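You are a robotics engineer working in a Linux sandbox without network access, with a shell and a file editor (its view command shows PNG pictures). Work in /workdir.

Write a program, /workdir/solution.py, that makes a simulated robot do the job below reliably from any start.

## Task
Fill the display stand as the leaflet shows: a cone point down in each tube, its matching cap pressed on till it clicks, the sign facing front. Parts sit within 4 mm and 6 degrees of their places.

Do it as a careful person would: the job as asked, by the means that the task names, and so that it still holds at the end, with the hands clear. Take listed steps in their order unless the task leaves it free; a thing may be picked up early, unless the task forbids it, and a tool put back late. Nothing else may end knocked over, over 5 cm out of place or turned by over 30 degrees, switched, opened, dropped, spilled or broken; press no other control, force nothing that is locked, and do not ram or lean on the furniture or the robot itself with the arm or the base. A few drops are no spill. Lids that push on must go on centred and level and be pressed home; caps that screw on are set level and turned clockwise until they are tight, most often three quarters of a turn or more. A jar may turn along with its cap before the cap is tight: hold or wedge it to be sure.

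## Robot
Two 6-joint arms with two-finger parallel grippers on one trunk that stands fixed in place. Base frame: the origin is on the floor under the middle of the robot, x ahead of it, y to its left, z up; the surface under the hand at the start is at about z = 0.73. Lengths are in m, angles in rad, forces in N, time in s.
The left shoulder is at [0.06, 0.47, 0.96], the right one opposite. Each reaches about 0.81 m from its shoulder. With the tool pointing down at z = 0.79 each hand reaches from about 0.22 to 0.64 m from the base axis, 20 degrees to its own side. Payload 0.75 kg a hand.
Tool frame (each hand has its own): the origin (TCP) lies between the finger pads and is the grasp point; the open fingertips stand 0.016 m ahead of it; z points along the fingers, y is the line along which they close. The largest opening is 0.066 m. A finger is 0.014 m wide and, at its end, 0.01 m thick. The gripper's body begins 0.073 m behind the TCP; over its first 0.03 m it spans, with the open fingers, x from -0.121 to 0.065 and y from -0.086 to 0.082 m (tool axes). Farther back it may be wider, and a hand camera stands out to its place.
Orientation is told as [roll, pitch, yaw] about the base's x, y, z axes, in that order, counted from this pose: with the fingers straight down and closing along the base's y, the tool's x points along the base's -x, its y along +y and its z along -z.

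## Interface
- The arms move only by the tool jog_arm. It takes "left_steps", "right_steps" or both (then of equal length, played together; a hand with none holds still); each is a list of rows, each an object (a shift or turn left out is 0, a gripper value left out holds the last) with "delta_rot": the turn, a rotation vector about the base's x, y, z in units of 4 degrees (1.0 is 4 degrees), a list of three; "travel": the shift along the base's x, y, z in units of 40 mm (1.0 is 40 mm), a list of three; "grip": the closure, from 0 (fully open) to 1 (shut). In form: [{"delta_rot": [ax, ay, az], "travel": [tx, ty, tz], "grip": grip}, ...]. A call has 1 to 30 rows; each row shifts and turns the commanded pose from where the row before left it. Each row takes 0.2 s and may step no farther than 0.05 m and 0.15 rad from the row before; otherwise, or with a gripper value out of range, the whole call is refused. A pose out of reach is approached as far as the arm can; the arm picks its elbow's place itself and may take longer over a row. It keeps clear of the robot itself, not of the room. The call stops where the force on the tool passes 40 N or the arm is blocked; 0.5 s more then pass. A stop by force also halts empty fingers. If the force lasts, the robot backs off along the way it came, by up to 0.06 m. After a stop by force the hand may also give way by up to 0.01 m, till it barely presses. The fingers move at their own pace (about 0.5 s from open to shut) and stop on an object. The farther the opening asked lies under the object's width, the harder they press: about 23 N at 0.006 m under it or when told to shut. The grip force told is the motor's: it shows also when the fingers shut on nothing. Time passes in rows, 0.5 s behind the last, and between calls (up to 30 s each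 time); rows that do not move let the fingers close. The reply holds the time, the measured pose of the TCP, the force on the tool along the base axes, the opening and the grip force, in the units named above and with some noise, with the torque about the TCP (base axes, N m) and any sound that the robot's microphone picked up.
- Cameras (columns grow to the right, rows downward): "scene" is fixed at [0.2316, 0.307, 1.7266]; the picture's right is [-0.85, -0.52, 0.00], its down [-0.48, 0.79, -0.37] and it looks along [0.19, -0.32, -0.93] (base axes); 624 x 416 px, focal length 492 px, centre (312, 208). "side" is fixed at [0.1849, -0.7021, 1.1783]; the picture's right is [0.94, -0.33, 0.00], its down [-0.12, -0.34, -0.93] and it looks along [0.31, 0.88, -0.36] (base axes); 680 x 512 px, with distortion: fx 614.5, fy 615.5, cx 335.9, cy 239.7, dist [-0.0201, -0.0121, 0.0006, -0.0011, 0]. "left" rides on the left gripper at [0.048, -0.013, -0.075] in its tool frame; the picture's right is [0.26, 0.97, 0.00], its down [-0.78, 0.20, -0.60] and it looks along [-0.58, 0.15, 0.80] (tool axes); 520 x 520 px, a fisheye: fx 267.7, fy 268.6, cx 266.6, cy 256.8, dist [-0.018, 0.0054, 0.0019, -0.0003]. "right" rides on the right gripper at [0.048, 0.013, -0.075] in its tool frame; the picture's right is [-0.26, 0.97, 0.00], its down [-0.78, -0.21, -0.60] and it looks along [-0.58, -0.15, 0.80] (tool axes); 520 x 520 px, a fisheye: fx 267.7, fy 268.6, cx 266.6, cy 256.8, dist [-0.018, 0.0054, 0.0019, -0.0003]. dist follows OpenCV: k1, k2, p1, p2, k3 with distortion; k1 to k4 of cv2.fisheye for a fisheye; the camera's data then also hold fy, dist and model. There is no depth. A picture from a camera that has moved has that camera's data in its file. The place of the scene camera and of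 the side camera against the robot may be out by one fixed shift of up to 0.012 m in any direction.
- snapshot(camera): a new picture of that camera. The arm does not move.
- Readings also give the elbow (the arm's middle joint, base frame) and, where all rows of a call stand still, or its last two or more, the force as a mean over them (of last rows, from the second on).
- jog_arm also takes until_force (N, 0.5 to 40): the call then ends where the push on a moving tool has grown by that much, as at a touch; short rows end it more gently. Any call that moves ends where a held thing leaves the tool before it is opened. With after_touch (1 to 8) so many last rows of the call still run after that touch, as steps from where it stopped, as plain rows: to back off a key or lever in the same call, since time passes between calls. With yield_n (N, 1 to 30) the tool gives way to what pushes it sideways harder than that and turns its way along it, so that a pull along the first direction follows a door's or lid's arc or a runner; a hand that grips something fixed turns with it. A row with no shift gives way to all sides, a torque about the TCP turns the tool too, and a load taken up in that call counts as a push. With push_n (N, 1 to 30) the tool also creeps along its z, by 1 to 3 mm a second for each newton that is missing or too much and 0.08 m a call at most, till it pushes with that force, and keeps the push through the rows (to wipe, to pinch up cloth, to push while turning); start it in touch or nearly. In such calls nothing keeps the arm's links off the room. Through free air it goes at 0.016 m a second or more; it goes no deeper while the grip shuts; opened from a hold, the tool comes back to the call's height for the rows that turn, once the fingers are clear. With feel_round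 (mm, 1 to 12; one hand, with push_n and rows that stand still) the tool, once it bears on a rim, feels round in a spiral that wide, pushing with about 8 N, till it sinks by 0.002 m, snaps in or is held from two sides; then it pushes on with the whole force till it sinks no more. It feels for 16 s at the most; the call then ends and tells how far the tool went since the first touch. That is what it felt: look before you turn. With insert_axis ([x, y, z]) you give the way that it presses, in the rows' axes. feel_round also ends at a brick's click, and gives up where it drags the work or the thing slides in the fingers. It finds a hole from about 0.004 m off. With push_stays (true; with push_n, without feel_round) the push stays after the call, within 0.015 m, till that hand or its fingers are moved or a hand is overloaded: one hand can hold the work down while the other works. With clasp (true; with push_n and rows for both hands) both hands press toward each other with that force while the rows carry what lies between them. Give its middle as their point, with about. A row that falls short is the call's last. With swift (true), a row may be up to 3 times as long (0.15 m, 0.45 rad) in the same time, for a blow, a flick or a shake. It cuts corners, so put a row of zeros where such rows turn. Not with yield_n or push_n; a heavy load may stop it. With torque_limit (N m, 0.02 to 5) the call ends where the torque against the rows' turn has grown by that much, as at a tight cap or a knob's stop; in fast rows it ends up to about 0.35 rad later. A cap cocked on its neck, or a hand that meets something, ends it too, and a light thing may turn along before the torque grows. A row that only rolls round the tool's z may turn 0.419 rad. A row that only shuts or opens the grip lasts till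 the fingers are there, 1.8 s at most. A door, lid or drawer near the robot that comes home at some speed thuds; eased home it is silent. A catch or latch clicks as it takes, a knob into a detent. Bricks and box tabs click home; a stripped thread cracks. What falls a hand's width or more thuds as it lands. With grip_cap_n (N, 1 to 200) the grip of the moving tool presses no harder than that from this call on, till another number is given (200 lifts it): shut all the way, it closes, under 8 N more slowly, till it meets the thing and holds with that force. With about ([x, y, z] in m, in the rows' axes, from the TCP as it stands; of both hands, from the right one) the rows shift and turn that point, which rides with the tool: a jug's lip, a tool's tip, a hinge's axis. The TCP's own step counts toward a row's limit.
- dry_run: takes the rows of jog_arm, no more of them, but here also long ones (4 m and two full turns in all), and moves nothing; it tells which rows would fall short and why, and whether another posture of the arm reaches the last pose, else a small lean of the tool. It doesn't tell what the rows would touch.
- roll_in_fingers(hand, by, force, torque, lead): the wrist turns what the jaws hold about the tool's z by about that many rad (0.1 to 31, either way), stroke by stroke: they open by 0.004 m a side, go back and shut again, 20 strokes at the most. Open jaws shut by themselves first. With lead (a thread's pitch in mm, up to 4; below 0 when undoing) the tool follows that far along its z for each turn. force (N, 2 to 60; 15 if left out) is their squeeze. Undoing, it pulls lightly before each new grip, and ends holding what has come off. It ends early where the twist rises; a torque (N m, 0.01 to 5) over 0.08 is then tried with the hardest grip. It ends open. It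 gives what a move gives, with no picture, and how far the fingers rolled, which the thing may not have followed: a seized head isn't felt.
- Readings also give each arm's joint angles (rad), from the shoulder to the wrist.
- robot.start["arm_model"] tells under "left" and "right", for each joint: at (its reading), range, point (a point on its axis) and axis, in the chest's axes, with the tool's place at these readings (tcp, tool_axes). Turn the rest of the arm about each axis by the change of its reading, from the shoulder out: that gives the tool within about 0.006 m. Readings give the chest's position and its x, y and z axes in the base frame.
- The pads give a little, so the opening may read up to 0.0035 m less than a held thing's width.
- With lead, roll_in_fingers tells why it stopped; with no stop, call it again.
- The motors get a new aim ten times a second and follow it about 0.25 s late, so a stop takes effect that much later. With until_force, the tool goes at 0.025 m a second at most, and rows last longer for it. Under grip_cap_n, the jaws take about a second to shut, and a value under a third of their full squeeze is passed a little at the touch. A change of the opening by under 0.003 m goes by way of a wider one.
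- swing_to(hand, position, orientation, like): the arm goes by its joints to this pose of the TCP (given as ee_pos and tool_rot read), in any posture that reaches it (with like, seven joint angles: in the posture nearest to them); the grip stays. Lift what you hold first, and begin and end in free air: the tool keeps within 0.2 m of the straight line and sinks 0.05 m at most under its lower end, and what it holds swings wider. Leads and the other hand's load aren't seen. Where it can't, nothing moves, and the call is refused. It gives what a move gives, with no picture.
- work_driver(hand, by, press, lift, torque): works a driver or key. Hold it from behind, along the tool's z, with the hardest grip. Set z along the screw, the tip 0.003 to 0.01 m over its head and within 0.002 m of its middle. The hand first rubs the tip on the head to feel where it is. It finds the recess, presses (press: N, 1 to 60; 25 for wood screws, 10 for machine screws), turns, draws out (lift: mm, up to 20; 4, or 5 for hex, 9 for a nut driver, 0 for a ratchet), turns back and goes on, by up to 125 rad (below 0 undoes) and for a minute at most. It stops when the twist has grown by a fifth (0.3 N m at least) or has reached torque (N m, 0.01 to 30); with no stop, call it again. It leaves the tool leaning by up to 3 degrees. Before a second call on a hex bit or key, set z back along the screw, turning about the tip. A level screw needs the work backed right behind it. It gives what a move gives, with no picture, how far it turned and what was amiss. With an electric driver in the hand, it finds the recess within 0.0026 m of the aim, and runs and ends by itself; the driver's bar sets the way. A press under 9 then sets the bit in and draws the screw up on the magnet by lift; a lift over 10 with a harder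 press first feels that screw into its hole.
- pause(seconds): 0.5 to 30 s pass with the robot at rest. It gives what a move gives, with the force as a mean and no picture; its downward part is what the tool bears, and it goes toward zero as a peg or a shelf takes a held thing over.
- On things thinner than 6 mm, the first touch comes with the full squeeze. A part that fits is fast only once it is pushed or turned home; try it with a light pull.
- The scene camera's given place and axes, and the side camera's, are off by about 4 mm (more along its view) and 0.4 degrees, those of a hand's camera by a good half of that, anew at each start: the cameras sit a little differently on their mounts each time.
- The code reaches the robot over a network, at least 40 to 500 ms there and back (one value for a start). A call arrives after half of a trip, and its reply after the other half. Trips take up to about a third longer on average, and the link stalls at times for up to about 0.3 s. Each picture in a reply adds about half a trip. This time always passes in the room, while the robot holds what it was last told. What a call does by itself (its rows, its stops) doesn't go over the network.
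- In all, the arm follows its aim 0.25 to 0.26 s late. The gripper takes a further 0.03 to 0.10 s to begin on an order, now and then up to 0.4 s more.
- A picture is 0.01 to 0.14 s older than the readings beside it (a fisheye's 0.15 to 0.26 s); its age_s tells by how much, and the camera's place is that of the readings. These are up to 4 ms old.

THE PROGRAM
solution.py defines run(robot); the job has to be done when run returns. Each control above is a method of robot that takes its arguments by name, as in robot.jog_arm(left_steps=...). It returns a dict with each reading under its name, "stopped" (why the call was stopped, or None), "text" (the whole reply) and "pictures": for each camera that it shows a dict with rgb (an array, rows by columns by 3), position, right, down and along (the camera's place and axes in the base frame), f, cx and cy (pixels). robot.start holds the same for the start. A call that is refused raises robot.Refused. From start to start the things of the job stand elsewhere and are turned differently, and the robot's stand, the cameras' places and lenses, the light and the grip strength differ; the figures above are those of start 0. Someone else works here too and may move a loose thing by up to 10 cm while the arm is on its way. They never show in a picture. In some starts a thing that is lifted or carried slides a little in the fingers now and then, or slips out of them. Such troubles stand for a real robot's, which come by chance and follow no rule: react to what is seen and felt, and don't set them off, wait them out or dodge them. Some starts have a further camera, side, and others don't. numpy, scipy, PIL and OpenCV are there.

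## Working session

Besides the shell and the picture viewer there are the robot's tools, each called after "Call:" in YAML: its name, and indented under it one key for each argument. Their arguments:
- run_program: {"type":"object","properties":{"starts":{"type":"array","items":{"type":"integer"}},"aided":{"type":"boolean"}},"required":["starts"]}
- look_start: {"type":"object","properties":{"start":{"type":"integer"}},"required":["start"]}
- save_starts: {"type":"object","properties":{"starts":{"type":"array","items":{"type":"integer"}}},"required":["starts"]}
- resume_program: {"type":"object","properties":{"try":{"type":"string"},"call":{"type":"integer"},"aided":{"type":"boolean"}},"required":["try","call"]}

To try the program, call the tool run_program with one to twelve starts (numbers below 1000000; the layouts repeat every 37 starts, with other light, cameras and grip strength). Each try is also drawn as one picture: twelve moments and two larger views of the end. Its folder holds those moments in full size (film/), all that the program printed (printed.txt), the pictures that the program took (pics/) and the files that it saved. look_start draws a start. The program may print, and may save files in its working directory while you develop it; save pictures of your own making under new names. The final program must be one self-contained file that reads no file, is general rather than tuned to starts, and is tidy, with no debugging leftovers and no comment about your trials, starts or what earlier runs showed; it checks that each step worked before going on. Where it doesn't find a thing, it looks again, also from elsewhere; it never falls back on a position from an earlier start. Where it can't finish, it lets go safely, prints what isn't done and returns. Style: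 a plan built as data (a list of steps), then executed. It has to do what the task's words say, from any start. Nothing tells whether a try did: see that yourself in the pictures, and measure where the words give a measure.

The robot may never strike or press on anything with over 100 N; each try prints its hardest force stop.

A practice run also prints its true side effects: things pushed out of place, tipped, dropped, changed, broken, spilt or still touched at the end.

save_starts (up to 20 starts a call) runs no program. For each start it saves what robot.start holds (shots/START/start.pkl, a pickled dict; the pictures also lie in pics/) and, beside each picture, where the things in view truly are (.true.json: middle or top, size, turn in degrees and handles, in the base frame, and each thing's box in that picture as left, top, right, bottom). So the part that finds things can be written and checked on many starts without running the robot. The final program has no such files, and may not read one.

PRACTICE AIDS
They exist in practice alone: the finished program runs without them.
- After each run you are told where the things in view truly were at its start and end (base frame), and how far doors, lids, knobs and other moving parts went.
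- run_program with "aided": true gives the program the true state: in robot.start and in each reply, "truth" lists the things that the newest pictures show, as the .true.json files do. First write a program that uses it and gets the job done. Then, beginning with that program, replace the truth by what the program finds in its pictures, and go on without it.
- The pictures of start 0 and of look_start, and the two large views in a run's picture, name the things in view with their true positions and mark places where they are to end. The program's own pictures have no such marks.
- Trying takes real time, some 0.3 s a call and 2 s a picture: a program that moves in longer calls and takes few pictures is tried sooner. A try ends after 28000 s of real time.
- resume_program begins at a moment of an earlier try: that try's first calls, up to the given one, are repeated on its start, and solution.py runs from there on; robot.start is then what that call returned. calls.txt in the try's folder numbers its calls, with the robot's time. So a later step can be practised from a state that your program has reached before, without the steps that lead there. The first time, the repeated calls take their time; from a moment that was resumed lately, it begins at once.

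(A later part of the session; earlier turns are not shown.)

```bash
cd /workdir; cat src/c_edges.py src/a_geom.py; cat build.py
```

```text
from b_kin import *  # DEV

# ------------------------------------------------- fitting outlines to pictures
#
# An outline is an array of samples, each three vectors in a body's own axes: a point on an edge,
# the edge's direction and the way to its brighter side (zero where either side may be brighter).


def samples(points, along, bright=0.0):
    points = np.asarray(points, float)
    return np.stack([points, np.broadcast_to(along, points.shape), np.broadcast_to(bright, points.shape)], 1)


def line(a, b, bright=0.0, step=0.004):
    a, b = np.asarray(a, float), np.asarray(b, float)
    n = max(2, int(np.linalg.norm(b - a) / step))
    return samples(a + np.outer((np.arange(n) + 0.5) / n, b - a), unit(b - a), bright)


def ring(centre, radius, bright=0.0, n=20, start=0.0, sweep=2 * np.pi):
    """A level circle or arc; bright is +1 where the outside is the brighter, -1 where the inside is."""
    a = start + sweep * (np.arange(n) + 0.5) / n
    out = np.column_stack([np.cos(a), np.sin(a), np.zeros(n)])
    return samples(centre + radius * out, np.cross(UP, out), bright * out)


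def flanks(eye, foot, top, r_foot, r_top, bright=0.0, step=0.004):
    """The two contour lines of a round rod, as seen from the eye."""
    foot, top = np.asarray(foot, float), np.asarray(top, float)
    axis = unit(top - foot)
    across = (eye - foot) - axis * ((eye - foot) @ axis)
    radius_at_eye = r_foot + (r_top - r_foot) * ((eye - foot) @ axis) / np.linalg.norm(top - foot)
    cosine = radius_at_eye / max(np.linalg.norm(across), 1e-9)
    if abs(cosine) > 0.9:
        return np.zeros((0, 3, 3))
    outs = [cosine * unit(across) + s * np.sqrt(1 - cosine ** 2) * np.cross(axis, unit(across)) for s in (1, -1)]
    return np.concatenate([line(foot + r_foot * o, top + r_top * o, bright * o, step) for o in outs])


def box_edges(low, high, step=0.004, floor=True):
    """The top, upright and (with floor) bottom edges of a box."""
    corners = [(low[0], low[1]), (high[0], low[1]), (high[0], high[1]), (low[0], high[1])]
    parts = []
    for a, b in zip(corners, corners[1:] + corners[:1]):
        parts += [line((*a, high[2]), (*b, high[2]), step=step), line((*a, low[2]), (*a, high[2]), step=step)]
        if floor:
            parts.append(line((*a, low[2]), (*b, low[2]), step=2 * step))
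    return np.concatenate(parts)


def moved(T, outline):
    out = outline @ T[:3, :3].T
    out[:, 0] += T[:3, 3]
    return out


def behind_box(eye, P, low, high, slack=0.0004):
    """Which points the box hides from the eye."""
    d = P - eye
    d = np.where(np.abs(d) < 1e-9, 1e-9, d)
    a, b = (np.asarray(low) + slack - eye) / d, (np.asarray(high) - slack - eye) / d
    enter, leave = np.minimum(a, b).max(-1), np.maximum(a, b).min(-1)
    return (enter < leave) & (enter < 1) & (leave > 0)


def behind_rod(eye, P, foot, top, radius):
    """Which points a round rod with flat ends hides from the eye."""
    length = np.linalg.norm(top - foot)
    axis = (top - foot) / length
    d, e = P - eye, eye - foot
    dz, ez = d @ axis, e @ axis
    dz = np.where(np.abs(dz) < 1e-9, 1e-9, dz)
    dr, er = d - dz[..., None] * axis, e - ez * axis
    a = np.maximum(np.sum(dr * dr, -1), 1e-12)
    middle = -(dr @ er) / a
    square = middle ** 2 - (er @ er - radius ** 2) / a
    half = np.sqrt(np.maximum(square, 0))
    enter = np.maximum(middle - half, np.minimum(-ez / dz, (length - ez) / dz))
    leave = np.minimum(middle + half, np.maximum(-ez / dz, (length - ez) / dz))
    return (square > 0) & (enter < leave) & (enter < 1) & (leave > 0)


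def read_at(image, px):
    """The image's values at pixels, interpolated."""
    flat = np.asarray(px, np.float32).reshape(-1, 2)
    rows = -(-len(flat) // 1024)
    grid = np.zeros((max(rows, 1) * 1024, 2), np.float32)
    grid[:len(flat)] = flat
    values = cv2.remap(image, grid.reshape(-1, 1024, 2), None, cv2.INTER_LINEAR, borderMode=cv2.BORDER_REPLICATE)
    return values.reshape((-1,) + image.shape[2:])[:len(flat)].reshape(np.shape(px)[:-1] + image.shape[2:])


def in_frame(picture, px, margin=4):
    inside = np.all((px > margin) & (px < np.array([picture.width, picture.height]) - 1 - margin), -1)
    if picture.fisheye:
        inside &= np.linalg.norm(px - picture.centre, axis=-1) < 272 - margin
    return inside


def edge_profiles(picture, outline, reach, faint=0.04):
    """For an outline in the camera's axes: pixels, normals, offsets and how edge-like the picture is at each."""
    px = picture.pixels(outline[:, 0])
    along = unit(picture.pixels(outline[:, 0] + 1e-4 * outline[:, 1]) - px)
    normal = along[:, ::-1] * [1, -1]
    polarity = np.sign(np.sum((picture.pixels(outline[:, 0] + 1e-4 * outline[:, 2]) - px) * normal, 1))
    offsets = np.arange(-reach - 2, reach + 2.01, 0.5)
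    grid = (px[:, None, None] + offsets[None, :, None, None] * normal[:, None, None]
            + np.array([-1.3, 0, 1.3])[None, None, :, None] * along[:, None, None])
    values = read_at(picture.rgb.astype(np.float32), grid).mean(2)
    slope = 2 * ndimage.gaussian_filter1d(values, 1.3, axis=1, order=1, mode="nearest")
    steep = np.linalg.norm(slope, axis=2) / np.sqrt(3)
    steep *= (polarity[:, None] == 0) | (slope.sum(2) * polarity[:, None] > 0)
    level = ndimage.uniform_filter1d(values.mean(2), 9, axis=1) + 25
    contrast = steep / level / faint
    return px, normal, offsets, steep, contrast ** 2 / (1 + contrast ** 2)


def edge_candidates(offsets, steep, strength):
    """The subpixel offset of each profile's peaks, and their strengths (zero off the peaks)."""
    before, at, after = steep[:, :-2], steep[:, 1:-1], steep[:, 2:]
    peak = (at > before) & (at >= after)
    fine = np.clip(0.25 * (before - after) / np.minimum(before - 2 * at + after, -1e-9), -0.3, 0.3)
    weight = strength[:, 1:-1] * peak
    best = np.argsort(-weight, axis=1)[:, :5]
    return np.take_along_axis(offsets[1:-1] + fine, best, 1), np.take_along_axis(weight, best, 1)


@dataclass
class Fit:
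    x: np.ndarray
    cov: np.ndarray
    hits: np.ndarray
    outline: np.ndarray

    @property  # DEV
    def share(self):  # DEV
        return float(self.hits.mean()) if len(self.hits) else 0.0  # DEV


def fit_outline(picture, select, x, prior_cov, reaches=(6, 2.5), faint=0.04, sample_noise=1.0):
    """Adjust x, whose prior is zero with this covariance, till an outline lies on the picture's edges.

    select(x) settles which samples are in view and returns a function from x to them, in the camera's axes.
    """
    prior = np.linalg.inv(prior_cov)
    x, info, hits = np.array(x, float), prior, np.zeros(0)
    for reach in reaches:
        place = select(x)
        outline = place(x)
        if len(outline) < 4:
            return Fit(0 * x, prior_cov, np.zeros(0, bool), outline)
        px, normal, *profiles = edge_profiles(picture, outline, reach, faint)
        found, strength = edge_candidates(*profiles)
        J = np.column_stack([np.sum((picture.pixels(place(x + 1e-5 * e)[:, 0]) - px) * normal, 1) / 1e-5
                             for e in np.eye(len(x))])
        step = np.zeros(len(x))
        for spread in np.geomspace(0.6 * reach, max(0.6, 0.15 * reach), 7):
            weight = strength * np.exp(-0.5 * ((found - (J @ step)[:, None]) / spread) ** 2)
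            total = weight.sum(1)
            aim = (weight * found).sum(1) / np.maximum(total, 1e-9)
            trust = total / (total + 0.25) / max(sample_noise, spread) ** 2
            info = prior + (J.T * trust) @ J
            step = np.linalg.solve(info, (J.T * trust) @ aim - prior @ x)
        hits = ((np.abs(found - (J @ step)[:, None]) < 1.0) * strength).max(1) > 0.3
        x = x + step
    return Fit(x, np.linalg.inv(info), hits, place(x))
"""Fill the display stand: tubes, cones, caps and sign, in the leaflet's order."""
import contextlib
import itertools
from dataclasses import dataclass
from functools import cached_property, lru_cache

import cv2
import numpy as np
from scipy import ndimage, optimize
from scipy.spatial import ConvexHull, cKDTree
from scipy.spatial.transform import Rotation


class Trouble(Exception):
    """A step did not go as planned."""


# ---------------------------------------------------------------- geometry

UP = np.array([0.0, 0.0, 1.0])
TOOL_DOWN = np.diag([-1.0, 1.0, -1.0])


def first(items):
    return items[0]


def unit(v):
    v = np.asarray(v, float)
    return v / np.maximum(np.linalg.norm(v, axis=-1, keepdims=True), 1e-12)


def wrap(a):
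    return (a + np.pi) % (2 * np.pi) - np.pi


def rot(v):
    return cv2.Rodrigues(np.asarray(v, float))[0]


def rotvec(R):
    return Rotation.from_matrix(R).as_rotvec()


def pose(R=None, p=(0, 0, 0)):
    T = np.eye(4)
    if R is not None:
        T[:3, :3] = R
    T[:3, 3] = p
    return T


def flat_pose(x, y, yaw, z):
    return pose(rot([0, 0, yaw]), [x, y, z])


def yaw_of(T):
    return np.arctan2(T[1, 0], T[0, 0])


def inv(T):
    return pose(T[:3, :3].T, -T[:3, :3].T @ T[:3, 3])


def apply(T, P):
    return np.asarray(P, float) @ T[:3, :3].T + T[:3, 3]


def shifted(T, d):
    return pose(T[:3, :3], T[:3, 3] + d)


def nudged(T, v):
    """T shifted by v[:3] and turned about its own origin by v[3:], in the outer axes."""
    return pose(rot(v[3:]) @ T[:3, :3], T[:3, 3] + v[:3])


def gap(A, B):
    """The shift and turn that take A to B."""
    return np.r_[B[:3, 3] - A[:3, 3], rotvec(B[:3, :3] @ A[:3, :3].T)]


def tool_axes(heading, tilt):
    """Fingers pointing along the heading, tilted up from straight down; the jaws close level."""
    return rot([0, 0, heading]) @ rot([0, -tilt, 0]) @ TOOL_DOWN


def nearest_rotation(M):
    U, _, Vt = np.linalg.svd(M)
    return U @ Vt


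class Picture:
    """A picture with its lens; T is the camera's pose as the robot tells it."""

    def __init__(self, data):
        self.rgb = np.ascontiguousarray(data["rgb"])
        self.height, self.width = self.rgb.shape[:2]
        self.focal = np.array([data["f"], data.get("fy", data["f"])], float)
        self.centre = np.array([data["cx"], data["cy"]], float) - 0.5
        self.fisheye = data.get("model") == "fisheye"
        self.dist = np.array(data.get("dist", np.zeros(5)), float)
        axes = np.column_stack([data["right"], data["down"], data["along"]])
        self.T = pose(nearest_rotation(axes), data["position"])

    def _fisheye_radius(self, angle):
        s, k = angle * angle, self.dist
        return angle * (1 + s * (k[0] + s * (k[1] + s * (k[2] + s * k[3]))))

    def _distort(self, xy):
        k1, k2, p1, p2, k3 = self.dist
        x, y = xy[..., 0], xy[..., 1]
        s = np.minimum(x * x + y * y, 1.5)
        g = 1 + s * (k1 + s * (k2 + s * k3))
        return np.stack([x * g + 2 * p1 * x * y + p2 * (s + 2 * x * x),
                         y * g + p1 * (s + 2 * y * y) + 2 * p2 * x * y], -1)

    def pixels(self, P):
        """Pixels of points given in the camera's axes."""
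        if self.fisheye:
            r = np.maximum(np.hypot(P[..., 0], P[..., 1]), 1e-9)
            angle = np.minimum(np.arctan2(r, P[..., 2]), 1.6)
            xy = P[..., :2] * (self._fisheye_radius(angle) / r)[..., None]
        else:
            xy = self._distort(P[..., :2] / np.maximum(P[..., 2:], 1e-3))
        return xy * self.focal + self.centre

    def rays(self, px):
        """Unit rays of pixels, in the camera's axes."""
        xy = (np.asarray(px, float) - self.centre) / self.focal
        if self.fisheye:
            r = np.maximum(np.linalg.norm(xy, axis=-1), 1e-9)
            angle = r.copy()
            for _ in range(5):
                angle = angle + r - self._fisheye_radius(angle)
            return np.concatenate([xy * (np.sin(angle) / r)[..., None], np.cos(angle)[..., None]], -1)
        plain = xy.copy()
        for _ in range(5):
            plain = plain + xy - self._distort(plain)
        return unit(np.concatenate([plain, np.ones_like(plain[..., :1])], -1))

    def project(self, camera, P):
        return self.pixels((np.asarray(P, float) - camera[:3, 3]) @ camera[:3, :3])

    def on_level(self, camera, px, z):
        """Where the rays of pixels meet the level z."""
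        d = self.rays(px) @ camera[:3, :3].T
        reach = (z - camera[2, 3]) / np.minimum(d[..., 2], -1e-3)
        return camera[:3, 3] + d * reach[..., None]
import glob,re,sys
out=[]
for f in sorted(glob.glob('/workdir/src/[a-z]_*.py')):
    L=[l for l in open(f).read().splitlines() if not l.rstrip().endswith('# DEV')]
    out.append('\n'.join(L).strip('\n'))
s='\n\n\n'.join(out)+'\n'
s=re.sub(r'\n{4,}','\n\n\n',s)
assert 'trace(' not in s and 'DEV' not in s
open(sys.argv[1] if len(sys.argv)>1 else '/workdir/solution.py','w').write(s)
print(len(s.splitlines()),'lines, longest',max(map(len,s.splitlines())))
```

```bash
cd /workdir; cp -r src src_bak3; cat t65.py; python t65.py 2>&1 | tail -90
```

```text
import glob,re,numpy as np
for run in sorted(glob.glob('runs/020*')+glob.glob('runs/021*')):
    k=0
    for l in open(run+'/log.txt'):
        if l.startswith('fetch tube'): tilt=l.split('tilt ')[-1].split()[0]; k=0; S=''
        if l.startswith('tube entered'):
            o,a,s=[np.array(v.split(),float) for v in re.findall(r'\[(.*?)\]',l)]; k+=1
            u=s/np.linalg.norm(s); v=np.cross([0,0,1],u)
            S+=' | %.1f,%.1f h%.1f (as %.1f,%.1f)'%(o@u,o@v,o[2],a@u,a@v)
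            if (o[2]<20 and k>1) or k==7: print(run[5:8],run[-3:],'tilt',tilt,'sl %.2f'%np.linalg.norm(s),S[:200])
020 118 tilt 10 sl 0.33  | -6.1,0.3 h25.6 (as 0.8,-0.2) | -0.9,-0.1 h14.1 (as 2.1,-0.2)
020 121 tilt 30 sl 0.54  | -5.7,3.4 h25.6 (as 1.3,-0.4) | -6.7,1.7 h23.1 (as 2.6,-0.5) | -1.0,-0.7 h13.9 (as 0.0,-0.4)
020 123 tilt 25 sl 0.53  | -7.3,0.4 h25.7 (as 1.0,-0.2) | -0.4,0.5 h14.4 (as 2.3,-0.2)
020 123 tilt 35 sl 0.61  | -4.5,-0.3 h20.4 (as 0.9,-0.1) | -0.2,-0.5 h14.8 (as 2.3,-0.1)
020 124 tilt 45 sl 0.70  | -7.9,-0.0 h26.9 (as 0.8,-0.2) | -0.4,-0.5 h14.7 (as 2.1,-0.1)
020 124 tilt 30 sl 0.53  | -8.2,2.2 h25.9 (as 0.9,-0.2) | -6.1,2.0 h25.6 (as 2.2,-0.1) | -1.8,0.3 h15.6 (as -0.5,-0.2)
020 131 tilt 15 sl 0.39  | -7.7,1.1 h31.1 (as 1.1,-0.2) | 0.7,-1.2 h12.5 (as 2.4,-0.2)
020 131 tilt 15 sl 0.36  | -5.9,1.1 h25.7 (as 1.0,-0.1) | -0.5,-1.1 h12.6 (as 2.3,-0.1)
020 134 tilt 40 sl 0.70  | -5.4,0.4 h24.8 (as 0.8,-0.1) | -0.7,-0.2 h13.0 (as 2.1,-0.1)
020 134 tilt 35 sl 0.61  | -4.6,1.0 h23.8 (as 0.9,-0.1) | -0.7,-0.0 h14.6 (as 2.2,-0.2)
020 134 tilt 44 sl 0.70  | -5.8,-1.8 h26.3 (as 0.8,0.1) | -0.8,-0.3 h16.3 (as 2.1,0.1)
020 134 tilt 50 sl 0.70  | -11.1,2.7 h40.5 (as 0.7,0.0) | -4.0,3.2 h32.4 (as 2.0,-0.0) | -6.0,3.1 h32.3 (as -0.6,-0.1) | -4.4,2.7 h28.6 (as 3.3,-0.0) | -3.9,2.5 h26.3 (as 0.7,1.2) | -3.0,0.1 h26.3 (as 0.8,-1.2) | -5.4,-0.1 h
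020 145 tilt 10 sl 0.32  | -5.2,-0.3 h21.1 (as 0.9,-0.2) | -5.5,1.1 h23.6 (as 2.2,-0.2) | -9.0,1.8 h25.1 (as -0.4,-0.2) | -2.1,0.9 h16.0 (as 3.5,-0.3)
020 145 tilt 10 sl 0.32  | -7.6,0.1 h24.3 (as 1.0,-0.1) | -9.8,-0.3 h27.7 (as 2.3,-0.0) | -8.9,0.9 h23.9 (as -0.3,-0.1) | -2.3,0.2 h13.5 (as 3.6,-0.1)
020 145 tilt 15 sl 0.37  | -8.3,1.1 h24.8 (as 0.9,-0.2) | -5.7,-0.1 h25.4 (as 2.2,-0.3) | -2.4,-0.1 h15.2 (as -0.4,-0.2)
020 148 tilt 20 sl 0.42  | -7.8,0.3 h25.2 (as 0.9,-0.2) | -9.0,0.9 h27.6 (as 2.2,-0.2) | -9.9,1.4 h26.4 (as -0.5,-0.2) | -1.3,-0.2 h14.5 (as 3.5,-0.2)
020 148 tilt 15 sl 0.35  | -7.3,1.0 h25.1 (as 0.8,-0.2) | -0.9,-0.6 h14.7 (as 2.2,-0.2)
020 148 tilt 15 sl 0.35  | -8.7,0.7 h24.9 (as 1.0,-0.1) | 0.1,-1.1 h14.9 (as 2.2,-0.1)
021 132 tilt 35 sl 0.63  | -8.1,1.5 h25.3 (as 0.8,-0.2) | -5.5,0.3 h24.4 (as 2.1,-0.2) | -7.1,-0.4 h25.2 (as -0.5,-0.2) | -5.3,-0.5 h23.6 (as 3.3,-0.2) | -5.6,0.5 h23.7 (as 0.8,0.9) | -6.9,-0.6 h25.2 (as 0.8,-1.4) | -9.0,0.3
021 134 tilt 35 sl 0.58  | -8.3,1.2 h26.1 (as 0.9,-0.1) | 1.4,-0.5 h11.1 (as 2.2,-0.0)
021 134 tilt 50 sl 0.70  | -6.0,-0.6 h26.0 (as 0.7,-0.2) | -3.8,-0.6 h25.4 (as 2.1,-0.2) | -6.3,-0.4 h25.3 (as -0.5,-0.2) | -5.1,-0.2 h26.0 (as 3.3,-0.2) | -6.6,0.1 h30.2 (as 0.8,1.1) | -6.0,-1.6 h30.6 (as 0.7,-1.4) | -7.4,-
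021 134 tilt 63 sl 0.70  | -5.4,-1.4 h28.4 (as 0.7,-0.2) | -4.2,-1.6 h28.6 (as 2.0,-0.1) | -6.7,-1.5 h28.5 (as -0.6,-0.2) | -5.3,-1.9 h28.8 (as 3.3,-0.2) | -4.5,-0.9 h29.1 (as 0.7,1.0) | -5.6,-2.4 h29.3 (as 0.7,-1.4) | -5.8,
021 134 tilt 76 sl 0.70  | -3.8,-2.7 h29.5 (as 0.6,-0.1) | -4.1,-2.6 h30.8 (as 1.9,-0.1) | -3.9,0.1 h28.4 (as -0.7,-0.2) | -4.9,-1.2 h30.5 (as 3.3,-0.1) | -3.1,0.4 h29.6 (as 0.7,1.1) | -1.6,-0.8 h30.7 (as 0.6,-1.3) | 4.5,1.8
021 134 tilt 102 sl 0.70  | -5.2,0.9 h33.4 (as 0.4,-0.0) | -5.9,-0.0 h33.9 (as 1.6,0.1) | -5.2,0.4 h34.7 (as -0.9,0.1) | 0.2,-0.2 h35.5 (as 3.0,0.1) | 1.2,2.8 h37.4 (as 0.4,1.2) | 4.3,2.2 h37.9 (as 0.4,-1.2) | -0.4,0.1 h45.2 
021 149 tilt 15 sl 0.37  | -8.6,0.9 h25.6 (as 0.9,-0.2) | -1.0,0.4 h14.9 (as 2.2,-0.2)
021 149 tilt 15 sl 0.37  | -6.4,-0.1 h25.9 (as 0.9,-0.2) | -6.3,-0.5 h26.4 (as 2.2,-0.3) | -8.5,0.8 h25.6 (as -0.4,-0.2) | -5.4,0.1 h18.4 (as 3.5,-0.3)
021 150 tilt 45 sl 0.70  | -5.5,0.4 h24.8 (as 0.7,-0.1) | -2.7,-0.4 h16.5 (as 2.1,-0.2)
021 150 tilt 40 sl 0.61  | -6.1,-0.3 h25.2 (as 0.8,-0.1) | -1.0,-1.0 h13.8 (as 2.1,-0.1)
021 151 tilt 15 sl 0.38  | -9.8,1.7 h25.7 (as 1.2,-0.3) | 0.4,-0.7 h12.3 (as 2.5,-0.3)
021 152 tilt 35 sl 0.58  | -6.2,0.6 h25.2 (as 0.9,-0.0) | -1.3,0.9 h15.4 (as 2.1,-0.0)
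021 152 tilt 25 sl 0.47  | -5.3,1.7 h25.1 (as 0.9,-0.1) | -0.2,0.4 h13.8 (as 2.1,-0.1)
021 152 tilt 20 sl 0.42  | -6.1,0.7 h26.0 (as 1.0,-0.1) | 0.2,0.7 h13.6 (as 2.3,-0.1)
021 154 tilt 25 sl 0.48  | -6.4,1.6 h24.5 (as 1.1,-0.3) | 0.1,-0.8 h13.5 (as 2.4,-0.3)
021 157 tilt 15 sl 0.36  | -6.1,0.8 h25.5 (as 0.9,-0.3) | -0.7,0.4 h12.8 (as 2.2,-0.3)
021 157 tilt 20 sl 0.42  | -3.7,0.8 h20.9 (as 0.8,-0.3) | -4.1,0.7 h24.6 (as 2.2,-0.2) | -8.6,0.8 h26.7 (as -0.5,-0.3) | -1.0,0.9 h15.1 (as 3.5,-0.2)
021 157 tilt 15 sl 0.37  | -5.7,1.5 h23.9 (as 0.8,-0.3) | 0.4,-0.2 h12.9 (as 2.1,-0.2)
021 159 tilt 25 sl 0.50  | -5.5,1.2 h25.0 (as 0.9,-0.3) | -5.6,0.7 h24.7 (as 2.2,-0.3) | -8.3,1.3 h25.3 (as -0.4,-0.3) | -5.6,1.5 h25.0 (as 3.5,-0.2) | -2.1,-0.1 h14.6 (as 0.9,1.0)
```

```bash
cd /workdir; cat stats.py; cat held.py; cat src/tracer.py
```

```text
import re,sys,glob
for d in sorted(glob.glob('runs/%s*'%sys.argv[1])):
    o={}; cur=None
    for l in open(d+'/log.txt'):
        m=re.match(r'fetch (?:\w+ )?(\w+) cost \S+ .*?(\w)\w+ tilt (\d+) at [^>]*$',l)
        if m: cur=o.setdefault(m[1],[]); cur.append(m[2]+m[3]+('H' if '>' in l else ''))
        elif ' entered ' in l: cur[-1]+='.'
        elif l.startswith('TROUBLE') and cur: cur[-1]+='!'
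    print(d[-3:],' | '.join(' '.join(re.sub(r'(?<![.])\.(?![.!])','',x) for x in v) for v in o.values()))
from exp import *
import tracer,builtins,pickle
def carries(run):
    out=[]; last=None; touched=False
    for e in tracer.read(run):
        if e['kind']=='move' and e['touching']: touched=True
        if e['kind']!='look': continue
        W=pickle.loads(e['world']); b=[(i,b) for i,b in enumerate(W.things) if isinstance(b.parent,Hand) and b.parent.side==e['side']]
        if not b: continue
        if (b[0][0],e['side'])!=last: last=b[0][0],e['side']; out.append((b[0][1].name,b[0][0],[])); touched=False
        out[-1][2].append((touched,e)); touched=False
    return out
def replay(c,show=None):
    name,i,L=c; o=[]; keep=None; ims=[]
    for touched,e in L:
        W,V=tracer.view(e); b=W.things[i]
        if keep is None: T0=b.local_pose()
        else:
            b.local,b.pivot,x,P=keep; W.reset(b.slot,np.zeros(6)); W.x[b.slot]=x; W.P[np.ix_(b.slot,b.slot)]=P
        N=[]; builtins.trace=lambda k,**d:N.append(d)
        ok=track(V,b,touched); keep=b.local,b.pivot,W.x[b.slot].copy(),W.P[np.ix_(b.slot,b.slot)].copy()
        T=b.local_pose(); d=apply(inv(T0),PINCH)-apply(inv(T),PINCH); s=N[-1]['sighting']
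        o.append(dict(n=e['n'],touched=touched,ok=ok,kind=N[-1]['name'][:2] if len(N)>1 else '',swing=rotvec(T0[:3,:3].T@T[:3,:3])[1],d=d,share=s.share,foot=s.hits[s.foot].mean() if s.foot.any() else -1))
        if show is not None and e['n'] in show:
            px=V.picture.pixels(s.outline[:,0]); c0=(px.min(0)+px.max(0))/2; half=110; x0,y0=np.clip(c0-half,0,520-2*half).astype(int)
            im=draw(V.picture,pts=np.zeros((0,2)),scale=2,box=(x0,y0,x0+2*half,y0+2*half),gam=.8)
            for p,hit in zip(px,s.hits): cv2.circle(im,tuple(int(v) for v in (p-[x0,y0]+.5)*2),1,(0,255,0) if hit else (0,0,255),-1)
            cv2.putText(im,str(e['n']),(5,20),0,.6,(0,255,255),2); ims.append(im)
    return (o,ims) if show is not None else o
def fmt(r): return '%s%d:%s%.0f/%.1f,%.1f(%.0f,%.0f)%s'%('*' if r['touched'] else '',r['n'],r['kind'],1000*r['swing'],1000*r['d'][0],1000*r['d'][2],10*r['share'],10*r['foot'],'' if r['ok'] else '?')
def job(a):
    run,names=a
    return [(run[-3:],c[0],replay(c)) for c in carries(run) if c[0].split()[-1] in names]
if __name__=='__main__':
    from multiprocessing import Pool
    runs=sorted(sum([glob.glob('runs/%s*'%r) for r in sys.argv[1].split(',')],[]))
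    R=sum(Pool(2).map(job,[(r,sys.argv[2]) for r in runs]),[]); pickle.dump(R,open('/tmp/replay.pkl','wb'))
    first=np.array([[r[2][0]['swing'],*r[2][0]['d']] for r in R]); print(len(R),'first look mean/sd',first.mean(0).round(4),first.std(0).round(4))
    for run,name,o in R:
        if any(not r['ok'] or r['kind']=='SL' or abs(r['d'][2])>.0025 or (not r['touched'] and abs(r['swing']-p)>.04) for r,p in zip(o,[0]+[r['swing'] for r in o])): print(run,name,' '.join(map(fmt,o[:9])))
import pickle,copy,numpy as np,cv2,os,builtins
N=[0]; OUT=[None]; T0=[0]
def log(t):
    if OUT[0] is None: OUT[0]=open('log.txt','w',buffering=1)
    OUT[0].write(t+'\n')
def r1(v): return ' '.join('%.1f'%x for x in v)
def trace(kind,**d):
    arm=d.pop('arm',None)
    if arm is not None:
        T0[0]=arm.reply.get('t')
        d.update(side=arm.side,q=arm.hand.q.copy(),opening=arm.hand.opening,T=arm.hand.pose(),t=arm.reply.get('t'),trim=arm.trim.copy(),way=arm.way.copy(),command=arm.command.copy())
        if kind=='jog':
            d['reply']={k:v for k,v in arm.reply.items() if k not in('pictures',)}
            if arm.reply.get('heard') or arm.reply['stopped']: log('   heard %s stopped %s'%(arm.reply.get('heard'),arm.reply['stopped']))
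            if 'grip' in d['rows'][-1] and len(d['rows'])==1: log('   jaws %.1f F %.1f'%(1000*arm.hand.opening,arm.squeeze))
    if kind=='move': log('   move %s t%.0f miss %s%s w%.1f'%(arm.side[0],T0[0],r1(d['miss'][:3]*1000),' T' if d['touching'] else '',1000*arm.hand.opening))
    if kind in('look','room'):
        if kind=='room': v=d.pop('view'); p=v.picture; W=v.world; d['slot']=v.slot
        else: p=d.pop('picture'); W=arm.world
        d['world']=pickle.dumps(W); d['n']=N[0]; log('  look %d %s'%(N[0],d.get('side','room'))); N[0]+=1
        d['pic']=copy.copy(p); d['pic'].rgb=None; d['png']=cv2.imencode('.png',p.rgb)[1]
    if kind=='sight':
        s=d['sighting']; log('    %s %.2f(%.2f)/%d s%.1f x %s'%(d['name'],s.share,s.contour_share,len(s.hits),s.surprise,r1(s.x[d['slot']]*1000))); return
    if kind=='find': log('    find %s %.2f*%.2f/%d at %s'%(d['name'],d['score'],d['share'],d['n'],d['T'][:2,3].round(3))); return
    if kind=='note': log(d['text']+' (t%.0f)'%T0[0])
    d['kind']=kind
    with open('trace.pkl','ab') as f: pickle.dump(d,f)
builtins.trace=trace
def read(path):
    L=[]
    with open(path+'/trace.pkl','rb') as f:
        while True:
            try: L.append(pickle.load(f))
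            except (EOFError,pickle.UnpicklingError): return L
def view(e):
    import e_world,d_shapes
    W=pickle.loads(e['world']); p=e['pic']; p.rgb=cv2.imdecode(e['png'],1)
    return W,(e_world.HandView(W.hands[e['side']],p) if e['kind']=='look' else e_world.View(W,p,e['slot']))
_view=view
def view(e):
    W,V=_view(e)
    for b in W.things:
        if not hasattr(b,'pivot'): b.pivot=np.zeros(3); b.not_at=[]
        if not hasattr(b,'last_seen'): b.last_seen=None
    return W,V
```

```bash
cd /workdir; cat t66.py; python t66.py 2>&1 | tail -50; python stats.py 02
```

```text
import glob,re,numpy as np
for run in sorted(glob.glob('runs/019*')+glob.glob('runs/020*')+glob.glob('runs/021*')):
    k=0
    for l in open(run+'/log.txt'):
        if l.startswith('fetch'): tilt=l.split('tilt ')[-1].split()[0]; k=0; S=''
        if 'cap entered' in l:
            o,a=[np.array(v.split(),float) for v in re.findall(r'\[(.*?)\]',l)][:2]; k+=1
            if k==1: u=a/np.linalg.norm(a); v=np.cross([0,0,1],u)
            S+=' | %.1f,%.1f h%.1f (as %.1f,%.1f)'%(o@u,o@v,o[2],a@u,a@v)
            if (o[2]<5.5 and k>1) or k==7: print(run[5:8],run[-3:],'tilt',tilt,S[:230])
019 100 tilt 20  | -1.3,-0.1 h9.2 (as 0.4,-0.0) | -0.6,0.3 h9.1 (as 1.4,0.0) | -0.5,0.6 h8.9 (as 0.4,-1.0) | 1.1,0.8 h2.4 (as 0.4,1.0)
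019 101 tilt 0  | -3.0,-1.2 h8.0 (as 0.4,0.0) | 0.9,-0.2 h1.2 (as 1.3,0.2)
019 102 tilt 10  | -2.8,-0.3 h7.7 (as 0.4,0.0) | -1.6,0.7 h4.6 (as 1.4,0.0)
019 104 tilt 52  | -2.1,-1.7 h10.9 (as 0.5,0.0) | -0.1,-0.7 h2.4 (as 1.5,-0.1)
020 124 tilt 40  | -1.2,-0.2 h8.6 (as 0.4,-0.0) | -1.9,-0.9 h3.5 (as 1.6,-0.1)
020 124 tilt 30  | -1.8,-1.1 h8.9 (as 0.4,-0.0) | 0.6,0.4 h2.2 (as 1.7,0.1)
020 129 tilt 0  | -2.2,1.0 h8.1 (as 0.2,-0.0) | -3.0,-0.1 h9.4 (as 1.5,0.5) | -2.1,-0.0 h6.6 (as -0.9,-0.4) | -3.5,-1.5 h8.6 (as 2.7,1.0) | 0.2,-1.4 h1.7 (as -0.2,1.1)
020 129 tilt 5  | -2.4,-0.6 h8.6 (as 0.4,-0.0) | -3.5,-0.8 h8.0 (as 1.7,0.4) | 0.2,0.6 h2.7 (as -0.8,-0.4)
020 145 tilt 25  | -3.4,-0.2 h8.3 (as 0.6,0.0) | -0.5,2.1 h2.4 (as 2.0,-0.3)
020 147 tilt 10  | -1.8,0.1 h7.8 (as 0.4,0.0) | -2.4,0.5 h8.0 (as 1.6,0.2) | -0.6,-0.6 h5.6 (as -1.0,-0.2) | 0.3,-0.1 h2.1 (as 3.0,0.4)
020 148 tilt 10  | -4.5,0.7 h8.7 (as 0.4,0.0) | 0.5,0.2 h1.9 (as 1.7,0.3)
021 121 tilt 20  | -3.4,-1.2 h9.4 (as 0.6,0.0) | 1.3,0.1 h1.6 (as 1.8,0.3)
021 150 tilt 50  | -2.3,0.6 h9.2 (as 0.3,0.0) | -0.1,-0.3 h2.5 (as 1.6,-0.1)
021 151 tilt 0  | -2.2,0.2 h6.1 (as 0.5,-0.0) | -0.0,-0.4 h1.3 (as 1.6,-0.5)
021 154 tilt 0  | -2.2,-0.3 h6.0 (as 0.4,0.0) | -0.8,0.4 h1.9 (as 1.4,0.7)
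021 156 tilt 25  | -1.7,0.4 h8.7 (as 0.4,-0.0) | -2.8,0.8 h9.3 (as 1.8,-0.1) | -3.3,1.6 h8.6 (as -0.8,0.0) | -1.9,-0.5 h9.2 (as 3.0,-0.1) | 0.5,0.9 h2.2 (as 0.5,1.2)
021 159 tilt 10  | -2.4,-0.6 h7.3 (as 0.4,-0.0) | -2.0,-1.0 h7.8 (as 1.5,0.9) | -3.0,0.7 h7.0 (as -0.7,-0.8) | -1.6,-1.0 h7.9 (as 2.5,1.6) | -0.8,-0.9 h7.7 (as -0.4,1.0) | -1.3,0.2 h7.7 (as 1.1,-0.9) | -2.0,-0.7 h8.6 (as -1.7,-1.5)
021 159 tilt 0  | -2.1,0.9 h8.3 (as 0.3,0.0) | -2.0,-1.0 h8.2 (as 1.2,0.9) | -3.2,0.8 h7.3 (as -0.5,-1.0) | -1.8,-1.2 h8.2 (as 2.1,1.8) | 0.9,-0.4 h0.5 (as -0.6,0.7)
021 159 tilt 15  | -2.5,-0.4 h8.0 (as 0.5,-0.0) | -2.8,-0.4 h8.3 (as 1.8,0.3) | -0.7,0.9 h2.4 (as -0.7,-0.3)
118 l10 l10 l10 l10! l10.. l15 l15 | r40 l30 r20 l40 l35 r30 | l0 l0 l25 l0 l25! l25! l25! l25 l25 | r0
121 l15 l15 l20 l20 l25 l30... | l30 r25 r20 l40 l35 r30 | l0 l0 r15 l20! l20! l20! l20! l20!
123 l25 l25.. l25 l30 l35.. l35 | r60 l35 l40 l45 l40 l45 | l15 l5 l0 l20 l15 l5 | r25
124 l45.. l35.! l37! l36 l30... l55 l45 l40 | r65 l35 l35 r50.. l45 l40 | l40 l30 l20 r45! r45! r40.. l40 l30.. | l70H...
125 l40 l40 l40 l30 l35! l37 l30 | l55 l45 r40 r60 r45 r35 | r30 l30 l30 l20 l20! l20 l20 | r40H..
129 l15! l16 l15 l15 l15 l15 l15 | r15 r10 r10 r25 r20 r20 | l0..... l0 l5... l0 l25 l30 | r10
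131 l15 l15 l15 l15.. l15 l15.. | r55 l40 r35 l45 r45 r35 | l5 l0! l0 l5 l0 l0 l0 | r25H
132 l35! l35H! l35H! l35H! l34.!
134 l50 l40.. l35.. r40H.! r44.. l55 l50.......! l56.!
145 l10.... l10.... l10 l15 l10 l15... | r40 l25 r20 l30 l30 r20 | l0 l0 l0! l25! l25.. l0 l0 l0 | r15.......! r17
147 l20 l20 l20 l15 l10 l10 | l30 l30 l30 l35.! l34 l35 r40 | l10.... l10 l5 l0 l0 l0 | r25H
148 l20.... l15.. l15.. l30 l25 l20.! l19 | r45 l40 r30 r35 r30 r20.. | l10 l5 l5 l20 l15 l10.. | l20H.!
121 l15 l15 l20 l20 l25 l30 | l30 r25 r20 l40 l35 r30 | l0 l0 r15 l20.. l20 l15 | r0....
132 l35.......! l44 l30 l20 l30 l25 l15 | l50 l35 r35 r45 l40 r25 | l30 l20 l10 l20 l15 l5 | l55H
134 l50 l40 l35.. r40H l55 l50.......! l63.......! l76.......! l102.......! l45H!!!!!!
149 l15.. l15.... l15 l25 l15 l15 | r30 r25 r25 r30 r15 r25 | l5 l0 l0 l15 l20 l5 | l50H
150 l45.. l40.. l30 l55 l45 l40! l40 | r50 r40 r35 r60 r50 r40 | l40! l40 l30 l20 l50.. l40 l30 | r5
151 l10 l15 l10 l10 l15.. l15 | l20 l20 l20 l30 l25 l30 | l0 l0.. l0 l0 l0 l0 | r25
152 l35.. l25.. l20.. l40 l30! l30! l30! l30! l30!
153 l10 l10 l15 l15 l10 l15 | r45 r40 r35 r35 r30 r25 | l0 l0 l0 l20 l10 l0 | l50H
154 l15 l15 l15 l15 l20 l25.. | l35 l25 l30 l50 l30 l35 | l0 l0 l10 l5 l0.. l5 | r25
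156 l35 l30 l20 l30 l25 l15 | r15 r15 r10 r25 r25 r20 | r30 l20 l10 l25..... l20 l10 | r0..
157 l15.. l15 l10 l20.... l20 l15.. | r30 r20 r10 r30 r15 r10 | l0 l0 l0 l10 l0 l5 | r0
159 l20 l10 l15 l25..... l20 l15 | r20 r10 r10 r25 r15 r10 | l10! l10.......! l10 l0..... l0 l15 l15 l15... | r50
```

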